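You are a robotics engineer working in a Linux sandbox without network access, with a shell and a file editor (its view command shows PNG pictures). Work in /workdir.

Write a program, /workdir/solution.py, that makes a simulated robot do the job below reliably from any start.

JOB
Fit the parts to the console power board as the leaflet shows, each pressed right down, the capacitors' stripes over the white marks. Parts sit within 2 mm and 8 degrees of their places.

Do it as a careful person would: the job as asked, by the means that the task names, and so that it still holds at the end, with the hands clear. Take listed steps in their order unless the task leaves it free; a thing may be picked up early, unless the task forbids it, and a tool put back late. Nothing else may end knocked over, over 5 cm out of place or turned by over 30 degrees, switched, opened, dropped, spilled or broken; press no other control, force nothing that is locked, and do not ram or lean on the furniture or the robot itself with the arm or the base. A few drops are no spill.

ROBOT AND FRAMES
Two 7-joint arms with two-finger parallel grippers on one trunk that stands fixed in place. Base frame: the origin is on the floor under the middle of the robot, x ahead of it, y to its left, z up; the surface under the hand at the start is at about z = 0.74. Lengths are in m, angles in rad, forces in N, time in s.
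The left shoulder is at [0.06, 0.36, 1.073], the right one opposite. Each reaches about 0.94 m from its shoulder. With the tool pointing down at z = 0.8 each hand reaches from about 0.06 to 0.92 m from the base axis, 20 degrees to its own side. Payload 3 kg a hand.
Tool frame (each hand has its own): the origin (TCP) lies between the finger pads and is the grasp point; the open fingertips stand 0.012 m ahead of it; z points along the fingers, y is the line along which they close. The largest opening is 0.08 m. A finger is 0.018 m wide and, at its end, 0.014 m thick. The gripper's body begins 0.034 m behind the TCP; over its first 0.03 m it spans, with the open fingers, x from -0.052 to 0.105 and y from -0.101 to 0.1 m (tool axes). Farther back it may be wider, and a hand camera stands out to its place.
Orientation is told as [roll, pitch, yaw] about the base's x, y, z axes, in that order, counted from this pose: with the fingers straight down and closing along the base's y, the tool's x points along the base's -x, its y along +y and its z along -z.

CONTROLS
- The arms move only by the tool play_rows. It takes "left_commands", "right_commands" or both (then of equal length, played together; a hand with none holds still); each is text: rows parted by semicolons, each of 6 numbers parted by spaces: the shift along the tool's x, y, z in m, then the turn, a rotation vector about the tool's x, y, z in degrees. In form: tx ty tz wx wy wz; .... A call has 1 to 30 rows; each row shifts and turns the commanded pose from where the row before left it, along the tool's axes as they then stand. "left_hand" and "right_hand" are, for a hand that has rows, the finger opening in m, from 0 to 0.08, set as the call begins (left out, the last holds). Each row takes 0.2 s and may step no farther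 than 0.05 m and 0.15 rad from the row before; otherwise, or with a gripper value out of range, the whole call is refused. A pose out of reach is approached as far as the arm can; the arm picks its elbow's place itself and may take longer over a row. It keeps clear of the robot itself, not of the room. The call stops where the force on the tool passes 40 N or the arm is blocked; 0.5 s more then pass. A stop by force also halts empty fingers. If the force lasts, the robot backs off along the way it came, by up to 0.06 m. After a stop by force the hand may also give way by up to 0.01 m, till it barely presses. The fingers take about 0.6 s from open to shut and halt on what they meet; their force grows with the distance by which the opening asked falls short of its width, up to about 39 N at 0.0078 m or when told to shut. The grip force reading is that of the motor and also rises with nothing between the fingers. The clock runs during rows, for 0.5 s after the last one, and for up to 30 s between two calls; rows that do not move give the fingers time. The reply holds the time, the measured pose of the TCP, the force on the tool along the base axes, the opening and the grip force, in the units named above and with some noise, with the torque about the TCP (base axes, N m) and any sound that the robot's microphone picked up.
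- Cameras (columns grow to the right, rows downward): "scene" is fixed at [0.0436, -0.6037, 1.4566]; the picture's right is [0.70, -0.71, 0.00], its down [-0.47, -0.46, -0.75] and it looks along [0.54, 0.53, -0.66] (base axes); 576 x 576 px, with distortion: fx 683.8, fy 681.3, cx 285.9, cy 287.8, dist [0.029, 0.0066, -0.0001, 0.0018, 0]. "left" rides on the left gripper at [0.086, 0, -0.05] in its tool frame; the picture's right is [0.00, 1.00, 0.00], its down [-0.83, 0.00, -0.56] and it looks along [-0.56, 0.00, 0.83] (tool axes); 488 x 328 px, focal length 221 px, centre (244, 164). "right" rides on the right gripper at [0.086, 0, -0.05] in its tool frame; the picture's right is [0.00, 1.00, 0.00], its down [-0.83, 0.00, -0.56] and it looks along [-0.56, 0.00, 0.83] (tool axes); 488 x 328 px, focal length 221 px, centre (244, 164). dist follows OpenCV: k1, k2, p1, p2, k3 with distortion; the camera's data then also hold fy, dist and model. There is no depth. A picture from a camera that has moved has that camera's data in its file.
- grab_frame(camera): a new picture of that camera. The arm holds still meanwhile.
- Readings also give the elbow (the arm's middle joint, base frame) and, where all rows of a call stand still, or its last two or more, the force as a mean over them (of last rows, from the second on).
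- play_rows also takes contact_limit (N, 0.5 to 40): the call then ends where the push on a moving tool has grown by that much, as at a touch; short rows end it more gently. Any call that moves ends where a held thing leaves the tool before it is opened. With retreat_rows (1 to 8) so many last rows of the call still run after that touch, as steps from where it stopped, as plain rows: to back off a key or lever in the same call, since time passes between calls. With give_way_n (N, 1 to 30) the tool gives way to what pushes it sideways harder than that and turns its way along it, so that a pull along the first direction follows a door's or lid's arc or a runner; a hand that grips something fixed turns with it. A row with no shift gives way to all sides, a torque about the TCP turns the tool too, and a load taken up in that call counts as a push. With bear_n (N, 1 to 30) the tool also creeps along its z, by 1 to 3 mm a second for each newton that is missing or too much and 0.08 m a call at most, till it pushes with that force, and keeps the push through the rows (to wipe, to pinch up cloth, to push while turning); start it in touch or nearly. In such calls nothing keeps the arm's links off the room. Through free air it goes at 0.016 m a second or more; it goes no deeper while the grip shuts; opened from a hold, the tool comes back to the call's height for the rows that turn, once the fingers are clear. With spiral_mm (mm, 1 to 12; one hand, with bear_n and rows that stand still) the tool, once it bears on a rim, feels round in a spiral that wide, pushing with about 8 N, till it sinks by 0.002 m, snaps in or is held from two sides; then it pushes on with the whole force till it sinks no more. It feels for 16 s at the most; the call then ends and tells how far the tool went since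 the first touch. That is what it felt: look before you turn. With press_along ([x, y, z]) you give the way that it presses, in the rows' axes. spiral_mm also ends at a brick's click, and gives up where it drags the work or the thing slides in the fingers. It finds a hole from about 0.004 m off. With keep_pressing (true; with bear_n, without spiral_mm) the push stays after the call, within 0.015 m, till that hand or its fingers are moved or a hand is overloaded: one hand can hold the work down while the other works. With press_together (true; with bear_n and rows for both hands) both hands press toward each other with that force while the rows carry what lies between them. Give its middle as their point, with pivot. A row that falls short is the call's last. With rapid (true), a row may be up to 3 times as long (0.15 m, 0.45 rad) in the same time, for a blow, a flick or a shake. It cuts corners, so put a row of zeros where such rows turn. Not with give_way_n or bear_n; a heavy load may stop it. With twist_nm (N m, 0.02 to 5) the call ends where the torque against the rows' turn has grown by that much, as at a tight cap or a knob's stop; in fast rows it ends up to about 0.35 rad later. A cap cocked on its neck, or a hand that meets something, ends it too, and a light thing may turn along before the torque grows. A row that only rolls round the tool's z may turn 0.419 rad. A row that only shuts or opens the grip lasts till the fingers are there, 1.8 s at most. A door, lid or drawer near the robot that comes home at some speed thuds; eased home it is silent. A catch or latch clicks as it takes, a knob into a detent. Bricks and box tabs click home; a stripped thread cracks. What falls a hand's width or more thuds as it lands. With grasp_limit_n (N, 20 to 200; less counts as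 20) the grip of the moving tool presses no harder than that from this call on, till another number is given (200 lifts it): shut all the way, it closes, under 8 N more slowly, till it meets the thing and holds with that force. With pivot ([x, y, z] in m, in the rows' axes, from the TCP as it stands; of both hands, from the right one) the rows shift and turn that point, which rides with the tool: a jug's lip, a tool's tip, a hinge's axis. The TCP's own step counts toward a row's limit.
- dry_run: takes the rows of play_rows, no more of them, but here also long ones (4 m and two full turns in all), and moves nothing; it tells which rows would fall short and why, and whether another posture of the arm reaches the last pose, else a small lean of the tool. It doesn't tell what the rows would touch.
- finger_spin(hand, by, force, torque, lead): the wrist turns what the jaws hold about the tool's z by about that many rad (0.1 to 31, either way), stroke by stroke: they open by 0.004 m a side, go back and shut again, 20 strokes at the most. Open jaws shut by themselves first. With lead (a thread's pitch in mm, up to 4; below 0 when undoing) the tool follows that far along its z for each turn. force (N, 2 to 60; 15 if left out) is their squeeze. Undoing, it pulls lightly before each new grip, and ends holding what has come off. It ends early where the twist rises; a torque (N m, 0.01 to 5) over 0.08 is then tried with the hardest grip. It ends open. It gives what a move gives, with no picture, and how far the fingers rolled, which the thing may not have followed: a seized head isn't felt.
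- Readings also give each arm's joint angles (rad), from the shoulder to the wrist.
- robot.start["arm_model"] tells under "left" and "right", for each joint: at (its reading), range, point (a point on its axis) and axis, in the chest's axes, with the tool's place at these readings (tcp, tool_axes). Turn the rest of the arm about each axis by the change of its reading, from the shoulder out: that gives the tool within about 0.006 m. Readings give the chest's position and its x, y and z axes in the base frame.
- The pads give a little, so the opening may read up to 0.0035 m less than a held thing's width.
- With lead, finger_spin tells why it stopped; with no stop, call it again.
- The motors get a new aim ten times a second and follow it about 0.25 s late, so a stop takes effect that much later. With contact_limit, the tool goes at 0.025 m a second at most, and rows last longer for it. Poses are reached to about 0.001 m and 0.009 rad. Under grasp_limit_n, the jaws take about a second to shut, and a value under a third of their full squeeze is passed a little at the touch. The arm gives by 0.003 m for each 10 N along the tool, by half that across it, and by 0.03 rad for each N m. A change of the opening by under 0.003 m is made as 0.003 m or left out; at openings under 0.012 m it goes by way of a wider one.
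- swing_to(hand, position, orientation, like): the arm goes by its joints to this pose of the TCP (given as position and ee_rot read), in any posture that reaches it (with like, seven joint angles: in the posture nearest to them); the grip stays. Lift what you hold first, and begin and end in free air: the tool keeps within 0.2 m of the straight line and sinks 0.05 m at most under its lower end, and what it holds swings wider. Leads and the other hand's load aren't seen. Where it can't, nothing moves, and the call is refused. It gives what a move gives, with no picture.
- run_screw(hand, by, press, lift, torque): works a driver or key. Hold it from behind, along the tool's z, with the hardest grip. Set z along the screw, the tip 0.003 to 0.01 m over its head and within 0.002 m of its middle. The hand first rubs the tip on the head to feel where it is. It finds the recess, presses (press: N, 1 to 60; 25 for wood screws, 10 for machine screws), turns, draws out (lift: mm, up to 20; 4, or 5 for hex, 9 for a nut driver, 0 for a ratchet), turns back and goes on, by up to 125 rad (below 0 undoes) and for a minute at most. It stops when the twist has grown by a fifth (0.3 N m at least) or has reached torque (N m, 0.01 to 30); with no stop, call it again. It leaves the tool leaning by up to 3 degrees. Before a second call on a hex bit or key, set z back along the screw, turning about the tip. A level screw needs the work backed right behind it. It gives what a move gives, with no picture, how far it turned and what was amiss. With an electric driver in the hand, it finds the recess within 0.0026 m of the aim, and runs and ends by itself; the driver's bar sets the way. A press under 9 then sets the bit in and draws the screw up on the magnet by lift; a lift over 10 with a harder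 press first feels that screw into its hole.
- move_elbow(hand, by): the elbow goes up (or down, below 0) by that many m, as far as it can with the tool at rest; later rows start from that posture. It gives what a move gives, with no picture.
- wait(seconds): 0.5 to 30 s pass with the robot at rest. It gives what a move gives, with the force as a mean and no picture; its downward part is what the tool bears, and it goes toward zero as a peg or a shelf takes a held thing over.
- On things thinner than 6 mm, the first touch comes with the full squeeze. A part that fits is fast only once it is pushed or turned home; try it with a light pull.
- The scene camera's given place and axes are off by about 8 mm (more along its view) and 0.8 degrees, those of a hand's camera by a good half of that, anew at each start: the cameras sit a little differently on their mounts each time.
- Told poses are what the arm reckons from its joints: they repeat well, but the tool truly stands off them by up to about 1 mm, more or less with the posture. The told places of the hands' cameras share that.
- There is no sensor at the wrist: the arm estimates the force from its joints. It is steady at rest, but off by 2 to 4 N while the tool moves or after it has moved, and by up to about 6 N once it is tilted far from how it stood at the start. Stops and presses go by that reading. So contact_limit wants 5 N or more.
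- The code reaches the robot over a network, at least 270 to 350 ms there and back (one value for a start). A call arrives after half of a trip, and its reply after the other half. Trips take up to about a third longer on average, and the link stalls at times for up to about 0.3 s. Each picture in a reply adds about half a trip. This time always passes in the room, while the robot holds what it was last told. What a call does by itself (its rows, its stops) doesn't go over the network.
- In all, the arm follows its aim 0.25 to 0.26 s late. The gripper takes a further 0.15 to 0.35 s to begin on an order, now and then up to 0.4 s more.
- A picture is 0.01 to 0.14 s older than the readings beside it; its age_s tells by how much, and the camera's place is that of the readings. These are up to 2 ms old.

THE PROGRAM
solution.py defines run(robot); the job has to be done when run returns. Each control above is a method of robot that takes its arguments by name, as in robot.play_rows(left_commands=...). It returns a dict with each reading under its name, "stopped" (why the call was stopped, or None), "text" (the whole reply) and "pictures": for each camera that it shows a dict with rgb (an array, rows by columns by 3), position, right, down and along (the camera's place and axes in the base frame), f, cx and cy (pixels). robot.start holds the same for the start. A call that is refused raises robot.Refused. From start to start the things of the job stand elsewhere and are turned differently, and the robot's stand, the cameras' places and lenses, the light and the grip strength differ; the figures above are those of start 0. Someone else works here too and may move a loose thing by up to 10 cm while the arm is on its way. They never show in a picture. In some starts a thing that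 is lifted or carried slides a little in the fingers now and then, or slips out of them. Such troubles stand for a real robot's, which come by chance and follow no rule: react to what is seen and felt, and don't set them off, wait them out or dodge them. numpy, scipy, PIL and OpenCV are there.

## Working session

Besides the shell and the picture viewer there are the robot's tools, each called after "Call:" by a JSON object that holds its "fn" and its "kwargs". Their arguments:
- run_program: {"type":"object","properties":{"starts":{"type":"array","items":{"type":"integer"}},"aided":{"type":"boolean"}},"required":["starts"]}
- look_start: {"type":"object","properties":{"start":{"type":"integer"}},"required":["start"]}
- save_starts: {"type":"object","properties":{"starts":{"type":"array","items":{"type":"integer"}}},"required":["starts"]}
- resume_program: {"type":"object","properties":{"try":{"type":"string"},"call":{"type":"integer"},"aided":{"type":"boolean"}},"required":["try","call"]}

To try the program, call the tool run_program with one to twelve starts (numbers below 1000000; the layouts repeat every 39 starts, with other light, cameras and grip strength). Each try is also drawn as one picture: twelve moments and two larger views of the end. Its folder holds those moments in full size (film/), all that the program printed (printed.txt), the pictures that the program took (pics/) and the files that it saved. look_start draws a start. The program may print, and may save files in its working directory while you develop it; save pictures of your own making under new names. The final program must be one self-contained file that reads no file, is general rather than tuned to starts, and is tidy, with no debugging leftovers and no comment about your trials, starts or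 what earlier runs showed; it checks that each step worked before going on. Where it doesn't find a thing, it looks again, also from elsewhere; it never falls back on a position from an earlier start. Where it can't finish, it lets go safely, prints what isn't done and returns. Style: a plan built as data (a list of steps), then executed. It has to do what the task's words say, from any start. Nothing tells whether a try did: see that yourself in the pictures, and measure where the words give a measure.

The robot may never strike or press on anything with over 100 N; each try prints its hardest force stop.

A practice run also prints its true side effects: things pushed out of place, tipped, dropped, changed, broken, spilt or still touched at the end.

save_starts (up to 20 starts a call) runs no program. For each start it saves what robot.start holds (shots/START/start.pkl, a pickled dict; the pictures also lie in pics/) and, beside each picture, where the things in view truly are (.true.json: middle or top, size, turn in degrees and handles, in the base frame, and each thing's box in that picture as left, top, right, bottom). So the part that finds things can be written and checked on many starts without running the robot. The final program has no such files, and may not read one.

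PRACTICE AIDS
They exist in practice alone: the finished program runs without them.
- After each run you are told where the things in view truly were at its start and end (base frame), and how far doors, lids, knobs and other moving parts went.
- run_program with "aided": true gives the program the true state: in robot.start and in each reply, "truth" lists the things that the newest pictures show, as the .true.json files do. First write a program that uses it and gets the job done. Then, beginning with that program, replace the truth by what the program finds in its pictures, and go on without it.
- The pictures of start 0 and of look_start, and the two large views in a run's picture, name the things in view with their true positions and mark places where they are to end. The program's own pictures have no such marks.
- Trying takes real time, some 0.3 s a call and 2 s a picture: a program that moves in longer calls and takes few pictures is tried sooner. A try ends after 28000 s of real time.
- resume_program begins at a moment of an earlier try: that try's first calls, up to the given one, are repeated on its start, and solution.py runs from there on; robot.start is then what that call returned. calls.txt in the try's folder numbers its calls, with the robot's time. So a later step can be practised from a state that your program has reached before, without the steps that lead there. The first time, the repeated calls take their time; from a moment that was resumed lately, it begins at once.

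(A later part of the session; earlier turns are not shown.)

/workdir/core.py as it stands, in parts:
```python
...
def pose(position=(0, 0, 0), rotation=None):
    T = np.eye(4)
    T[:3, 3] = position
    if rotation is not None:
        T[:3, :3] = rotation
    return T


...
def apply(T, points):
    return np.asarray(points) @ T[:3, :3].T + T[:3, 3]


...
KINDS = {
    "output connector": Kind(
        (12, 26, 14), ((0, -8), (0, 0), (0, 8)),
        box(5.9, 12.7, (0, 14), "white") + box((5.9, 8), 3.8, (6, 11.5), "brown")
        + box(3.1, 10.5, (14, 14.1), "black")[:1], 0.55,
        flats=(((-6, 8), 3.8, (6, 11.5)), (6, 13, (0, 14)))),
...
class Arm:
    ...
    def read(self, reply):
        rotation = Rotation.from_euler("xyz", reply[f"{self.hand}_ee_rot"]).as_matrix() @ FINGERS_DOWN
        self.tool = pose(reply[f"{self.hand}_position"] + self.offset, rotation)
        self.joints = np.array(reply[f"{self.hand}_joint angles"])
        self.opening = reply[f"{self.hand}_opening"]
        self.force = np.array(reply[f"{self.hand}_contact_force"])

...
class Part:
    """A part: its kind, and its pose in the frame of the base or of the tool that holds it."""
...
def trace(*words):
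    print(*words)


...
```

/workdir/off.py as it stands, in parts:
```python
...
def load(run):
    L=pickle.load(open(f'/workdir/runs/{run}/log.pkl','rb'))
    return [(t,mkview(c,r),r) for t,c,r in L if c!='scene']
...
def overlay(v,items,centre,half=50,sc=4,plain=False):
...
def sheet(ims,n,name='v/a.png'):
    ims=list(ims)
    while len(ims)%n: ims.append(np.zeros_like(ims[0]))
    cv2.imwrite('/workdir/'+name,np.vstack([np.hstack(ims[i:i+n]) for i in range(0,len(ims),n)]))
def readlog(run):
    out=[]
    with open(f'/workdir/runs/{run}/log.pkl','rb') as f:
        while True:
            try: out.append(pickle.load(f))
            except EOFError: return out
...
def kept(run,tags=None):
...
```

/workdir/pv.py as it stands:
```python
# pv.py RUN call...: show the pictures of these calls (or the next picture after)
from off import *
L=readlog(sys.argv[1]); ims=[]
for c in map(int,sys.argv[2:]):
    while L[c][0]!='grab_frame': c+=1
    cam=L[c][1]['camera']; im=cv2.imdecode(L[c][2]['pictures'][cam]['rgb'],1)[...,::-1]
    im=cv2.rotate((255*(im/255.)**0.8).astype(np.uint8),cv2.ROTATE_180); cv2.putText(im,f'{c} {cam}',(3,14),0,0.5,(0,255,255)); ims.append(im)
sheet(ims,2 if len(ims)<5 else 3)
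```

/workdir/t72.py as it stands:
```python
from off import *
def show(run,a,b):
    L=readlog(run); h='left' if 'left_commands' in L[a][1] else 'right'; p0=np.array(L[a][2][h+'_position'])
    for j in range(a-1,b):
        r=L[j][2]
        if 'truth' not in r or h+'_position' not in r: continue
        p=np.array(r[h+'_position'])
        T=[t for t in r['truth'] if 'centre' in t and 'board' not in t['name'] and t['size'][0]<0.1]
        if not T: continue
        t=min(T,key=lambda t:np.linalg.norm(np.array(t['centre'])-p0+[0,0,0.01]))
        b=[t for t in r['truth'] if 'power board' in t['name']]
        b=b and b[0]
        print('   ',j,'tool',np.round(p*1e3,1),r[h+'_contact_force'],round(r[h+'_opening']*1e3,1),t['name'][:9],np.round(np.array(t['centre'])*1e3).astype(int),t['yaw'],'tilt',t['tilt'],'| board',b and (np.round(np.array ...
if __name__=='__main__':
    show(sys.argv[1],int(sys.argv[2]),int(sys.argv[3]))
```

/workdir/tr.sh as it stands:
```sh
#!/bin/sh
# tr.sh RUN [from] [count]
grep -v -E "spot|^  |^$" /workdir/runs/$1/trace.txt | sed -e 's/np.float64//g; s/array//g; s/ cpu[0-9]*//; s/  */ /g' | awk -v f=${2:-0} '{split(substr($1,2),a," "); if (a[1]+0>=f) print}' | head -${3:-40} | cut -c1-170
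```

```bash
cd /workdir && export OMP_NUM_THREADS=1 OPENBLAS_NUM_THREADS=1; cat > t74.py <<'E'
from off import *
import re
out=pickle.load(open('/tmp/press2.pkl','rb'))
D=[]
for o in out:
    if 'capacitor' not in o[0] or 'film' in o[0]: continue
    run,i=o[-2:]
    tr=open(f'runs/{run}/trace.txt').read().split('\n')
    ls=[l for l in tr if '  slide ' in l and int(l[1:].split()[0])<i]
    m=re.findall(r'\[([^\[\]]*)\]',ls[-1])
    d=np.array(m[1].split(),float); w=np.array(m[2].split(),float)
    D.append((o[0][0]=='s',o[1]=='left',o[3],o[4],*d,*w,o[5]))
D=np.array(D,float)
for s in(1,0):
    M=D[D[:,0]==s]
    y,x=M[:,2],-M[:,9]
    k=np.polyfit(x,y,1)
    print('small' if s else 'large',len(M),'sd truth',y.std().round(2),'sd own',x.std().round(2),'corr',np.corrcoef(x,y)[0,1].round(2),'fit',k,'resid',(y-np.polyval(k,x)).std().round(2),'resid full',(y-x).std().round(2), np.abs(y-x).max())
    print('  mean shift',M[:,4:10].mean(0),'sd',M[:,4:10].std(0))
    print(np.round(np.c_[y,x][np.argsort(y)][::2].T,1))
E
python3 t74.py; cat src/40_fit.py
```

```text
small 105 sd truth 2.04 sd own 2.18 corr 0.6 fit [0.56 0.45] resid 1.63 resid full 1.89 6.79
  mean shift [-1.87  0.09  0.92 -0.04  0.56 -0.22] sd [0.81 0.18 0.96 0.17 1.   2.18]
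[[-5.  -3.  -3.  -2.  -2.  -2.  -1.  -1.  -1.  -1.  -1.  -1.  -1.  -1.  -1.   0.   0.   0.   0.   0.   0.   0.   0.   0.   0.   0.   0.   0.   0.   0.   1.   1.   1.
   1.   1.   1.   1.   1.   2.   2.   2.   2.   2.   2.   3.   3.   3.   3.   4.   4.   5.   5.   6. ]
 [-3.1 -2.7 -5.6 -1.4 -4.9  0.5 -1.9 -1.1  0.9  2.5  0.4  0.7 -0.9 -0.3 -1.  -2.3 -1.7  1.1 -1.9 -0.3 -1.   0.3 -0.7 -2.  -2.2 -6.8  1.  -2.8  0.   1.7  1.8  4.3 -0.1
   0.2 -2.   2.7  1.5 -2.4 -0.5  1.9  0.4  0.9  0.8 -0.5  0.3  4.3  2.5  2.4  2.1  3.5  5.1  1.8  2.1]]
large 62 sd truth 2.08 sd own 2.23 corr 0.72 fit [ 0.67 -0.29] resid 1.44 resid full 1.62 3.45
  mean shift [-1.07  0.09 -0.08  0.    1.01 -0.08] sd [0.74 0.21 0.74 0.22 1.2  2.23]
[[-5.  -4.  -3.  -3.  -3.  -2.  -2.  -2.  -2.  -1.  -1.  -1.  -1.  -1.   0.   0.   0.   0.   0.   0.   0.   1.   1.   1.   2.   2.   2.   2.   3.   3.   4. ]
 [-3.5 -2.2 -2.1 -3.3 -5.1 -0.8  0.2 -4.1 -1.8 -0.2  2.  -0.5 -1.6  0.2  1.6 -0.8 -0.   1.8  0.5 -1.5  3.1  0.1  0.3 -2.1 -1.3  0.1  1.4  2.6  1.8  1.7  4.4]]

# ----------------------------------------------------------------- fitting shapes to pictures


NEAREST = 0.01
GROUNDS = ("beyond", "other", "table", "mat", "pad", "board", "jaw")


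def cut_off(corners):
    """What is left of a face, given in a camera's frame, in front of the lens."""
    kept = []
    for a, b in zip(corners, np.roll(corners, -1, 0)):
        if a[2] >= NEAREST:
            kept.append(a)
        if (a[2] < NEAREST) != (b[2] < NEAREST):
            kept.append(a + (b - a) * (NEAREST - a[2]) / (b[2] - a[2]))
    return np.reshape(kept, (-1, 3))


def draw(shape, local, lens, window, fine=1):
    """Labels and inverse depths of a shape, posed in a camera's frame, in a window of pixels."""
    left, top, width, height = window
    f = lens[0] * fine
    centre = (lens[1:] - (left, top) + 0.5) * fine - 0.5

    def fixed_point(points):
        return np.round(16 * (f * points[:, :2] / np.maximum(points[:, 2:], NEAREST) + centre)).astype(np.int32)

    corners = apply(local, shape.corners)
    fixed, all_in_front = fixed_point(corners), corners[:, 2].min() >= NEAREST
    normals = shape.normals @ local[:3, :3].T
    levels = np.sum(normals * apply(local, shape.anchors), axis=1)
    labels = np.zeros((height * fine, width * fine), np.uint8)
    nearness = np.zeros(labels.shape, np.float32)
    columns = ((np.arange(width * fine) - centre[0]) / f).astype(np.float32)
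    rows = ((np.arange(height * fine) - centre[1]) / f).astype(np.float32)
    for index in np.flatnonzero(levels < -2e-4):
        span = slice(*shape.spans[index])
        outline = fixed[span] if all_in_front else fixed_point(cut_off(corners[span]))
        if len(outline) < 3:
            continue
        x0, y0 = np.maximum(outline.min(0) >> 4, 0)
        x1, y1 = np.minimum((outline.max(0) >> 4) + 2, labels.shape[::-1])
        if x1 <= x0 or y1 <= y0:
            continue
        mask = np.zeros((y1 - y0, x1 - x0), np.uint8)
        cv2.fillConvexPoly(mask, outline - (x0 << 4, y0 << 4), 1, shift=4)
        a, b, c = (normals[index] / levels[index]).astype(np.float32)
        near = (a * columns[x0:x1] + c) + (b * rows[y0:y1])[:, None]
        front = (near > nearness[y0:y1, x0:x1]) & mask.view(bool)
        np.copyto(nearness[y0:y1, x0:x1], near, where=front)
        np.copyto(labels[y0:y1, x0:x1], np.uint8(shape.labels[index]), where=front)
    return labels, nearness


def blurred(image, sigma):
    return cv2.GaussianBlur(image, (0, 0), sigma, borderType=cv2.BORDER_REPLICATE)


def filled_in(image, known, sigma):
    """The image smoothed over its known pixels and carried on into the others."""
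    weight = known.astype(np.float32)
    stack = np.dstack([image * weight[..., None], weight])
    total = blurred(stack, sigma)
    for share in (1e-2, 1e-4, 1e-6):
        stack = cv2.resize(stack, None, fx=0.4, fy=0.4, interpolation=cv2.INTER_AREA)
        total += share * cv2.resize(blurred(stack, sigma), weight.shape[::-1], interpolation=cv2.INTER_LINEAR)
        if min(stack.shape[:2]) < 3:
            break
    return total[..., :-1] / (total[..., -1:] + 1e-12)


def contrast(change, colour):
    """A change of colour in units of what shading and grain can cause: brightness and two hues."""
    level = colour.mean(-1) + 0.02
    step = change.mean(-1)
    hue = change - (step / level)[..., None] * colour
    hue_spread = 0.06 + 0.06 * level
    return np.stack([step / (0.05 + 0.13 * level), (hue[..., 0] - hue[..., 1]) / hue_spread,
                     (hue[..., 2] - 0.5 * (hue[..., 0] + hue[..., 1])) / (1.4 * hue_spread)], -1)


def mismatch(seen, expected):
    """From 0 for like colours to 1 for unlike ones."""
    square = np.sum(contrast(seen - expected, expected) ** 2, -1)
    return square / (square + 4)


def nearest_shade(seen, material, play=0.0, dim=1.0):
    """The colour nearest to the one seen that the material can have; `dim` allows for deeper shadow."""
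    colour, darkest, brightest = MATERIALS[material]
    colour = np.array(colour, np.float32)
    shade = np.clip(seen.mean(-1, keepdims=True) / colour.mean(), dim * darkest, brightest)
    limit = play * shade * colour.mean()
    return shade * colour + np.clip(seen - shade * colour, -limit, limit)


def mat_colour(views):
    """The colour in which a camera shows the mat, which then serves as its grey card."""
    pixels = np.vstack([blurred(view.rgb.astype(np.float32), 2)[::4, ::4].reshape(-1, 3) for view in views]) + 1
    ratios = pixels / pixels[:, 1:2]
    usual = np.array(MATERIALS["mat"][0])
    for reach in (0.12, 0.06, 0.04):
        green = np.all(np.abs(ratios - usual) < reach, axis=1) & (pixels[:, 1] > 30)
        usual = np.median(ratios[green], 0)
    return usual * np.median(pixels[green, 1])


def balanced(rgb, card, even_out):
    """The picture in the colours of MATERIALS; `even_out` also lifts the shadows that lie on the mat."""
    mat = np.array(MATERIALS["mat"][0], np.float32)
    image = rgb * (mat / card).astype(np.float32)
    if even_out:
        small = cv2.resize(image, None, fx=0.25, fy=0.25, interpolation=cv2.INTER_AREA)
        green = np.all(np.abs(small / (small[..., 1:2] + 1e-3) - mat) < 0.045, axis=-1) & (small[..., 1] > 0.35)
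        green = cv2.erode(green.astype(np.uint8), np.ones((3, 3), np.uint8)).astype(np.float32)
        sums = blurred(np.dstack([green * small[..., 1], green]), 4)
        sums += 0.03 * blurred(sums, 16) + 1e-4
        image /= cv2.resize(sums[..., 0] / sums[..., 1], image.shape[1::-1])[..., None]
    return image


def finger_nearness(view, tool, opening):
    """Inverse depth of a hand's fingers over the whole picture, drawn a little too large."""
    window = (0, 0, *view.rgb.shape[1::-1])
    nearness = draw(finger_shape(opening), inverse(view.camera) @ tool, view.lens, window)[1]
    return cv2.dilate(nearness, np.ones((3, 3), np.uint8))


def background(view, window, known, wanted):
    """What a window of a picture would show at the wanted pixels, judged by the known ones on the same ground."""
    colours = filled_in(view.colours[window], known, 2.0)
    if view.ground is not None:
        for ground in ("beyond", "table", "mat", "jaw"):
            on = view.ground[window] == GROUNDS.index(ground)
            if np.any(on & wanted) and 20 < np.sum(on & known) < np.sum(known):
                colours[on] = filled_in(view.colours[window], on & known, 2.0)[on]
        colours[on] = nearest_shade(colours[on], "black", 0.04, view.dim)
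    return colours[wanted]


def compare(shape, T, view, soften=0.0, steps=True, whole=None):
    """How well a posed shape explains a picture; as a piece of a `whole`, its faces may have any colour but its pins.

    Returns three areas in mm2 (what it explains better than the surroundings would, what it covers, and how much
    of that is finely patterned), and the normal equations for a step of the pose in the base frame."""
    fine = 2 if soften else 3
    sigma = np.hypot(0.75, soften)
    rim = int(1.5 + 1.5 * sigma)
    local = inverse(view.camera) @ T
    pixels, depths = view.project(apply(T, (whole or shape).corners))
    x0, y0 = np.maximum(pixels.min(0) - rim - 5, 0).astype(int)
    x1, y1 = np.minimum(pixels.max(0) + rim + 6, view.rgb.shape[1::-1]).astype(int)
    if depths.min() < 0.03 or x1 - x0 < 20 or y1 - y0 < 20:
        return np.zeros(3), np.zeros((6, 6)), np.zeros(6)
    size = (x1 - x0, y1 - y0)
    labels, nearness = draw(shape, local, view.lens, (x0, y0, *size), fine)
    if whole not in (None, shape):
        nearness = draw(whole, local, view.lens, (x0, y0, *size), fine)[1]
    sharp = view.colours[y0:y1, x0:x1]
    picture = blurred(sharp, soften) if soften else sharp
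    coarse = labels[fine // 2::fine, fine // 2::fine]
    nearness = nearness[fine // 2::fine, fine // 2::fine]
    around = np.ones((2 * rim + 1,) * 2, np.uint8)
    reach = cv2.dilate(nearness, around)
    nearness = np.where(nearness > 0, cv2.dilate(nearness, around[:3, :3]), reach)
    usable = (reach > 0) & ~(view.hidden[y0:y1, x0:x1] > nearness)

    inner = cv2.erode(coarse, around[:3, :3]) == cv2.dilate(coarse, around[:3, :3])
    weight = ((0.03 + inner) * usable).ravel()
    count = len(shape.materials) + 1
    total = np.bincount(coarse.ravel(), weight, count) + 1e-6
    means = np.column_stack([np.bincount(coarse.ravel(), weight * sharp[..., c].ravel(), count) for c in range(3)])
    table = np.zeros((count, 4), np.float32)
    for label, material in enumerate(shape.materials, 1):
        play = 2.0 if whole and material != "pin" else 0.07
        table[label] = (*nearest_shade(means[label] / total[label], material, play, view.dim), 1)
    layer = blurred(cv2.resize(table[labels], size, interpolation=cv2.INTER_AREA), sigma)
    behind = background(view, np.s_[y0:y1, x0:x1], reach == 0, usable)
    seen, cover = picture[usable], layer[usable][:, 3]
    expected = layer[usable][:, :3] + (1 - cover[:, None]) * behind
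    depth = 1 / nearness[usable]
    cell = (depth / view.lens[0] / MM) ** 2
    without, within = mismatch(seen, behind), mismatch(seen, expected)
    telling = np.ones(len(seen))
    if view.ground is not None:
        for ground, material in (("pad", "black"), ("other", "grey"), ("jaw", "black")):
            on = view.ground[y0:y1, x0:x1][usable] == GROUNDS.index(ground)
            seen_odd, expected_odd = (mismatch(c[on], nearest_shade(c[on], material, 0.04, view.dim)) for c in (seen, expected))
            without[on] = np.minimum(without[on], seen_odd)
            within[on] = np.minimum(within[on], np.maximum(seen_odd, expected_odd))
        telling[on] = np.minimum(1, 5 * np.maximum(seen_odd, expected_odd))
    level = np.log(picture.mean(-1) + 0.05)
    ripple = (level - blurred(level, 2.0))[usable] ** 2
    areas = np.array([without - within, cover * telling, (cover > 0.9) * ripple / (ripple + 0.08 ** 2)]) @ cell
    if not steps:
        return areas, None, None

    rows, columns = np.nonzero(usable)
    rays = np.column_stack([(columns + x0 - view.lens[1]) / view.lens[0],
                            (rows + y0 - view.lens[2]) / view.lens[0], np.ones(len(rows))])
    slopes = []
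    for dx, dy in ((1, 0), (0, 1)):
        slope = cv2.Sobel(layer, cv2.CV_32F, dx, dy, ksize=1, scale=0.5)[usable]
        slopes.append(contrast(slope[:, :3] - slope[:, 3:] * behind, expected))
    error = contrast(seen - expected, expected)
    trust = telling / (1 + np.sum(error ** 2, -1) / 4)
    along = np.stack([slopes[0], slopes[1], -slopes[0] * rays[:, :1] - slopes[1] * rays[:, 1:2]], -1)
    along = -(along * (view.lens[0] / depth)[:, None, None]) @ view.camera[:3, :3].T
    lever = apply(view.camera, rays * depth[:, None]) - apply(T, shape.corners.mean(0))
    jacobian = np.concatenate([along, np.cross(lever[:, None], along)], -1)
    jacobian = (jacobian * np.sqrt(trust)[:, None, None]).reshape(-1, 6)
    error = (error * np.sqrt(trust)[:, None]).ravel()
    return areas, jacobian.T @ jacobian, jacobian.T @ error


def fit_shape(shape, T, views, spread=(5, 5, 3, 15, 15, 30), axes=np.eye(3), stages=(2, 2, 2, 1, 1, 1, 0, 0, 0, 0)):
    """The pose near T at which a shape fits the pictures best, and the areas of `compare` for each picture.

    `spread` is the doubt about T along and about the given axes, in mm and degrees."""
    centre = shape.corners.mean(0)
    basis = np.kron(np.eye(2), axes)
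    scale = np.r_[np.array(spread[:3]) * MM, np.radians(spread[3:])]
    prior = basis @ np.diag(60 / scale ** 2) @ basis.T
    start = T
    for soften in stages:
        results = [compare(shape, T, view, soften) for view in views]
        off = np.r_[apply(T, centre) - apply(start, centre), to_vector(T @ inverse(start))[3:]]
        step = 1.4 * np.linalg.solve(sum(r[1] for r in results) + 1.4 * prior, sum(r[2] for r in results) - prior @ off)
        step /= max(1.0, np.linalg.norm(step[:3]) / (2 * MM), np.linalg.norm(step[3:]) / 0.2)
        T = pose(apply(T, centre)) @ from_vector(step) @ pose(-apply(T, centre)) @ T
    return T, np.array([compare(shape, T, view, steps=False)[0] for view in views])
```

```bash
cd /workdir && export OMP_NUM_THREADS=1 OPENBLAS_NUM_THREADS=1; ./tr.sh 027_start40 585 45 | grep -v mark; python3 t72.py 027_start40 600 632 | cut -c1-150; python3 pv.py 027_start40 598 606 609 621 624 
```

```text
[586 1196s] spin 743 153 179 had 0 now 589
[586 1196s] ends 743 561 had 0 now 182
[586 1196s] review transistor heat sink [393.94 226.65 754.3 ] [-0.01 1. 0.01] 335 0.29 False 589
[586 1196s] fetch Q1 0.8 left (([ 0. , 10.5, 6.5]), ([-0., -1., -0.]), (0.97), (0.049999999999999996))
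[590 1213s] hover [ 0. 0.33 -0.02] 0.4 493 0.48
[592 1217s] settle [-0.27 0.39 1.28 -0.03 -0.12 -0.08] [-0.23 0.48 0.28 -0.03 -0.12 -0.08]
[593 1218s] settle [-0.23 0.48 0.28 -0.03 -0.12 -0.08] [ 0.52 -0.29 0.48 -0.03 -0.12 -0.08]
[594 1220s] close in [ 0.18 -0.94 -0.02]
[595 1221s] settle [ 0.18 -0.94 -0.02 -0.03 -0.12 -0.08] [ 0.2 0.58 -0.02 -0.03 0.34 0.32]
[596 1222s] settle [ 0.2 0.58 -0.02 -0.03 0.34 0.32] [-0.89 -0.14 -0.31 0.37 -0.01 -0.19]
[597 1224s] grip 35.0 of 36.0
[598 1226s] draw out [-1.3 -1.5 -1.4] -0.5 4.9
[599 1228s] meet [ 0. -60. 85.]
[607 1242s] spin 340 361 180 had 589 now 59
[607 1242s] ends 340 321 had 182 now 99
[607 1242s] measure [ -0.02 -17.36 -0. ] [ 1.48 0.89 -5.9 ] 186 0.18
[607 1242s] hand over [-0. 0.42 32.96] [-1. 0. 0.] 0.78
[611 1248s] settle [ 0.38 -1.21 0.43 -0.04 0.21 -0.03] [-0.57 0.38 0.11 -0.04 0.21 -0.03]
[612 1249s] settle [-0.57 0.38 0.11 -0.04 0.21 -0.03] [ 0.19 0.04 -0.55 0.16 -0.34 0.43]
[613 1251s] close in [ 0.16 -0.19 0.02]
[614 1253s] grip 0.0 of 36.0
[616 1258s] TROUBLE the fingers did not meet the part
[616 1258s] meet [ -0. -60. 100.]
[626 1272s] spin 425 538 180 had 59 now -54
[626 1272s] ends 538 537 had 99 now 81
[626 1272s] measure [-163.38 0.1 -75.49] [ 7.63 2.25 -8.13] 266 0.25
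[626 1272s] TROUBLE the part sits otherwise in the fingers than was planned
[626 1272s] TROUBLE there is no free place to lay the part
[626 1272s] TROUBLE there is no free place to lay the part
[626 1272s] TROUBLE there is no free place to lay the part
[626 1272s] TROUBLE there is no free place to lay the part
[626 1272s] TROUBLE there is no free place to lay the part
[626 1272s] TROUBLE there is no free place to lay the part
[626 1272s] TROUBLE there is no free place to lay the part
[626 1272s] TROUBLE there is no free place to lay the part
[626 1272s] TROUBLE there is no free place to lay the part
[626 1272s] TROUBLE there is no free place to lay the part
[626 1272s] TROUBLE there is no free place to lay the part
[626 1272s] TROUBLE there is no free place to lay the part
[626 1272s] TROUBLE there is no free place to lay the part
[626 1272s] TROUBLE there is no free place to lay the part
[626 1272s] TROUBLE there is no free place to lay the part
[626 1272s] TROUBLE there is no free place to lay the part
[626 1272s] TROUBLE there is no free place to lay the part
[626 1272s] TROUBLE there is no free place to lay the partTraceback (most recent call last):
  File "/workdir/t72.py", line 15, in <module>
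    show(sys.argv[1],int(sys.argv[2]),int(sys.argv[3]))
    ~~~~^^^^^^^^^^^^^^^^^^^^^^^^^^^^^^^^^^^^^^^^^^^^^^^
  File "/workdir/t72.py", line 3, in show
    L=readlog(run); h='left' if 'left_commands' in L[a][1] else 'right'; p0=np.array(L[a][2][h+'_position'])
                                                                                     ~~~~~~~^^^^^^^^^^^^^^^
KeyError: 'left_position'
```

View /workdir/v/a.png

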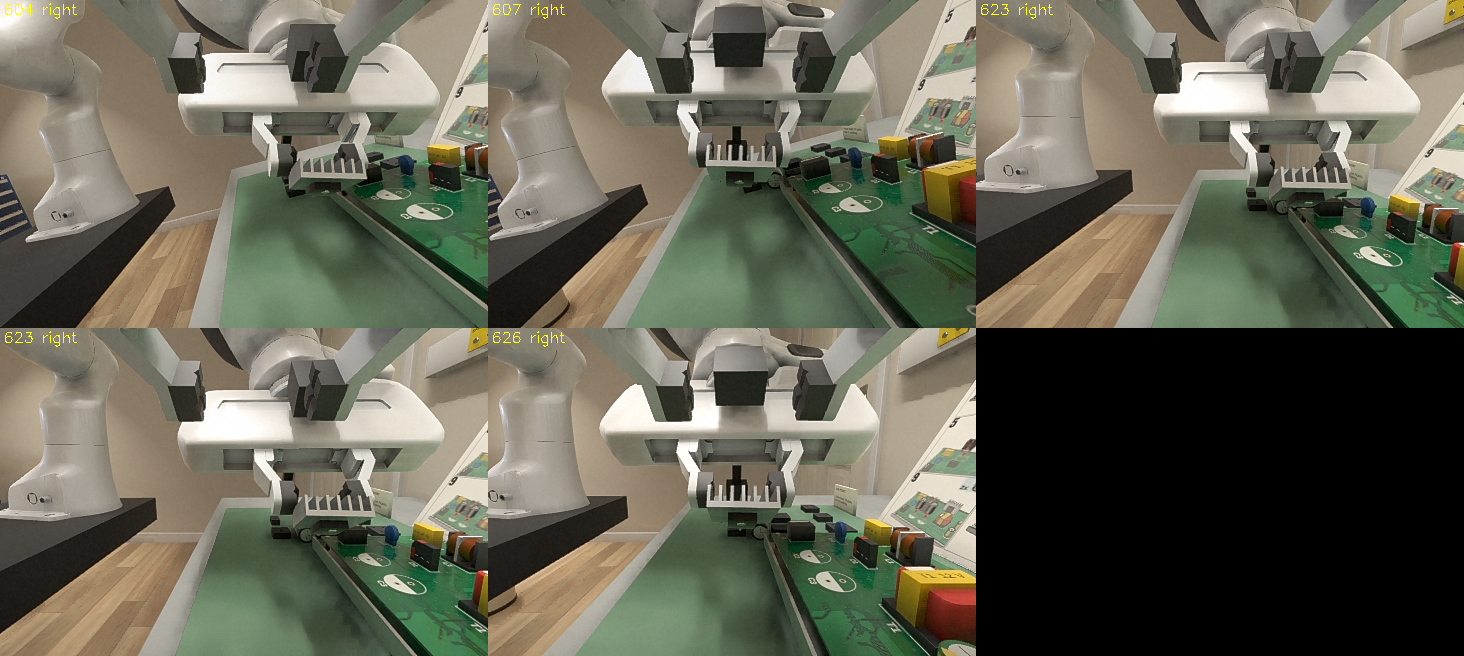

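```bash
cd /workdir && export OMP_NUM_THREADS=1 OPENBLAS_NUM_THREADS=1; sed -n 60,120p off.py; cat > t75.py <<'E'
from off import *
run='027_start40'
L=readlog(run)
for j in (597,598,599,601,603,606,613,614,616,619,622,625):
    r=L[j][2]
    if 'left_position' in r:
        t=[t for t in r['truth'] if 'heat' in t['name']]
        print(j,np.array(r['left_position'])*1e3,np.array(r['left_ee_rot'])*57.3,t and {k:t[0][k] for k in('centre','yaw','tilt','foot_top_z')})
ims=[]
for tag,c,V,th in kept(run):
    if tag=='measure' and c in(607,626):
        for key in('before','after'):
            p=th[key]; p=Part(**p) if isinstance(p,dict) else p
            print(c,key,apply(th['tool'],p.middle)*1e3,p.pose[:3,:3].T.ravel(),p.gain,p.share)
            for v in V: ims.append(overlay(v,[(KINDS[p.name].shape,p.pose)],p.middle,60,3))
sheet(ims,4)
E
python3 t75.py
```

```text
        s.log=readlog(run); s.start=unpack(s.log[0][2]); s.i=0; s.strict=strict
    def __getattr__(s,name):
        def call(**a):
            s.i+=1
            if s.i>=len(s.log): raise KeyboardInterrupt('end of log')
            n,b,r=s.log[s.i]
            if n!=name or (s.strict and a!=b): raise KeyboardInterrupt(f'diverged at {s.i}: {n} {str(b)[:100]} / {name} {str(a)[:100]}')
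            if 'refused' in r: raise s.Refused(r['refused'])
            return unpack(r)
        return call
def views_of(run):
    out=[];last=None
    for i,(n,a,r) in enumerate(readlog(run)):
        if n=='grab_frame':
            v=mkview(a['camera'],{**unpack(r),'read':last}); v.call=i; out.append(v)
        elif 'left_position' in r: last=r
    return out
def truth_of(run):
    D={}
    for n,a,r in readlog(run):
        for t in r.get('truth',[]):
            old=[k for k in D if k[0]==t['name'] and np.linalg.norm(np.subtract(k[1],t['centre']))<0.015]
            for k in old: del D[k]
            D[t['name'],tuple(t['centre'])]=t
    return list(D.values())
import zlib
def kept(run,tags=None):
    log=readlog(run); out=[]
    with open(f'/workdir/runs/{run}/keep.pkl','rb') as f:
        while True:
            try: tag,call,slim,things=pickle.loads(zlib.decompress(pickle.load(f)))
            except EOFError: return out
            if tags and tag not in tags: continue
            V=[]
            for d in slim:
                c,card,even=d.pop('call'),d.pop('card'),d.pop('even'); d.pop('told',0)
                v=View(**d); v.rgb=cv2.imdecode(log[c][2]['pictures'][v.hand]['rgb'],1); v.hidden=v.hidden.astype(np.float32)
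                v.colours=balanced(v.rgb,card,even); v.call=c; v.card=card; v.truth=log[c][2].get('truth'); V.append(v)
            for k,t in things.items():
                if isinstance(t,dict) and 'name' in t: things[k]=mkpart(t)
                elif isinstance(t,dict) and 'board' in t:
                    B=Bench(t['board']); vars(B).update(t); B.loose=[mkpart(p) for p in t['loose']]; things[k]=B
            out.append((tag,call,V,things))
def mkpart(d): return Part(**{k:v for k,v in d.items() if k in Part.__dataclass_fields__})
def with_jaws(view,opening):
    fingers=finger_shape(opening)
    labels=draw(fingers,inverse(view.camera),view.lens,(0,0,*view.rgb.shape[1::-1]))[0]
    jaws=np.array([0]+[m=="black" for m in fingers.materials],np.uint8)[labels]
    return replace(view,ground=GROUNDS.index("jaw")*cv2.dilate(jaws,np.ones((3,3),np.uint8)))
597 [390.2 219.3 765.7] [-0.69 -0.29 66.12] {'centre': [0.393, 0.224, 0.756], 'yaw': 156.0, 'tilt': 90, 'foot_top_z': [0.748, 0.764]}
598 [390.1 219.4 770.7] [-0.69 -0.29 66.12] {'centre': [0.392, 0.224, 0.761], 'yaw': 156.0, 'tilt': 90, 'foot_top_z': [0.753, 0.769]}
599 [390.1 219.1 825.5] [-0.17 -0.29 66.12] {'centre': [0.392, 0.223, 0.805], 'yaw': 157.0, 'tilt': 106, 'foot_top_z': [0.791, 0.818]}
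601 [462.2  32.8 822.4] [-20.8  -42.97 -75.01] {'centre': [0.459, 0.015, 0.811], 'yaw': 0.0, 'tilt': 62, 'foot_top_z': [0.79, 0.832]}
603 [462.4  33.1 822.4] [-20.8  -42.97 -75.41] {'centre': [0.46, 0.015, 0.811], 'yaw': 0.0, 'tilt': 62, 'foot_top_z': [0.79, 0.832]}
606 [462.3  32.9 822.4] [-20.8  -42.97 -75.41] {'centre': [0.459, 0.015, 0.811], 'yaw': 0.0, 'tilt': 62, 'foot_top_z': [0.79, 0.832]}
613 [462.2  32.8 822.4] [-20.8  -42.97 -75.52] {'centre': [0.459, 0.015, 0.811], 'yaw': 0.0, 'tilt': 62, 'foot_top_z': [0.79, 0.832]}
614 [462.3  32.8 822.4] [-20.8  -42.97 -75.41] {'centre': [0.459, 0.015, 0.811], 'yaw': 0.0, 'tilt': 62, 'foot_top_z': [0.79, 0.832]}
616 [462.2  32.7 822.4] [-20.8  -42.97 -75.52] {'centre': [0.459, 0.015, 0.811], 'yaw': 0.0, 'tilt': 62, 'foot_top_z': [0.79, 0.832]}
622 [465.1  26.5 831.2] [  0.23 -46.3  -89.9 ] {'centre': [0.465, 0.008, 0.82], 'yaw': 0.0, 'tilt': 60, 'foot_top_z': [0.803, 0.837]}
625 [465.2  26.6 831.3] [  0.23 -46.3  -89.9 ] {'centre': [0.465, 0.009, 0.82], 'yaw': 0.0, 'tilt': 60, 'foot_top_z': [0.803, 0.837]}
607 before [462.15  18.15 820.54] [ 0.  1. -0.  0. -0. -1. -1.  0. -0.] 334.93548942955505 0.2924587438841226
607 after [463.81  23.37 823.34] [ 0.    1.   -0.    0.3  -0.   -0.95 -0.95 -0.   -0.3 ] 185.88380743875132 0.1796892760331034
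626 before [466.31  17.11 832.75] [ 0.    1.   -0.    0.3  -0.   -0.95 -0.95 -0.   -0.3 ] 185.88380743875132 0.1796892760331034
626 after [468.51  28.27 832.85] [-0.   -1.   -0.   -0.53 -0.    0.85 -0.85  0.   -0.53] 265.7654260474781 0.24617975912149204
```

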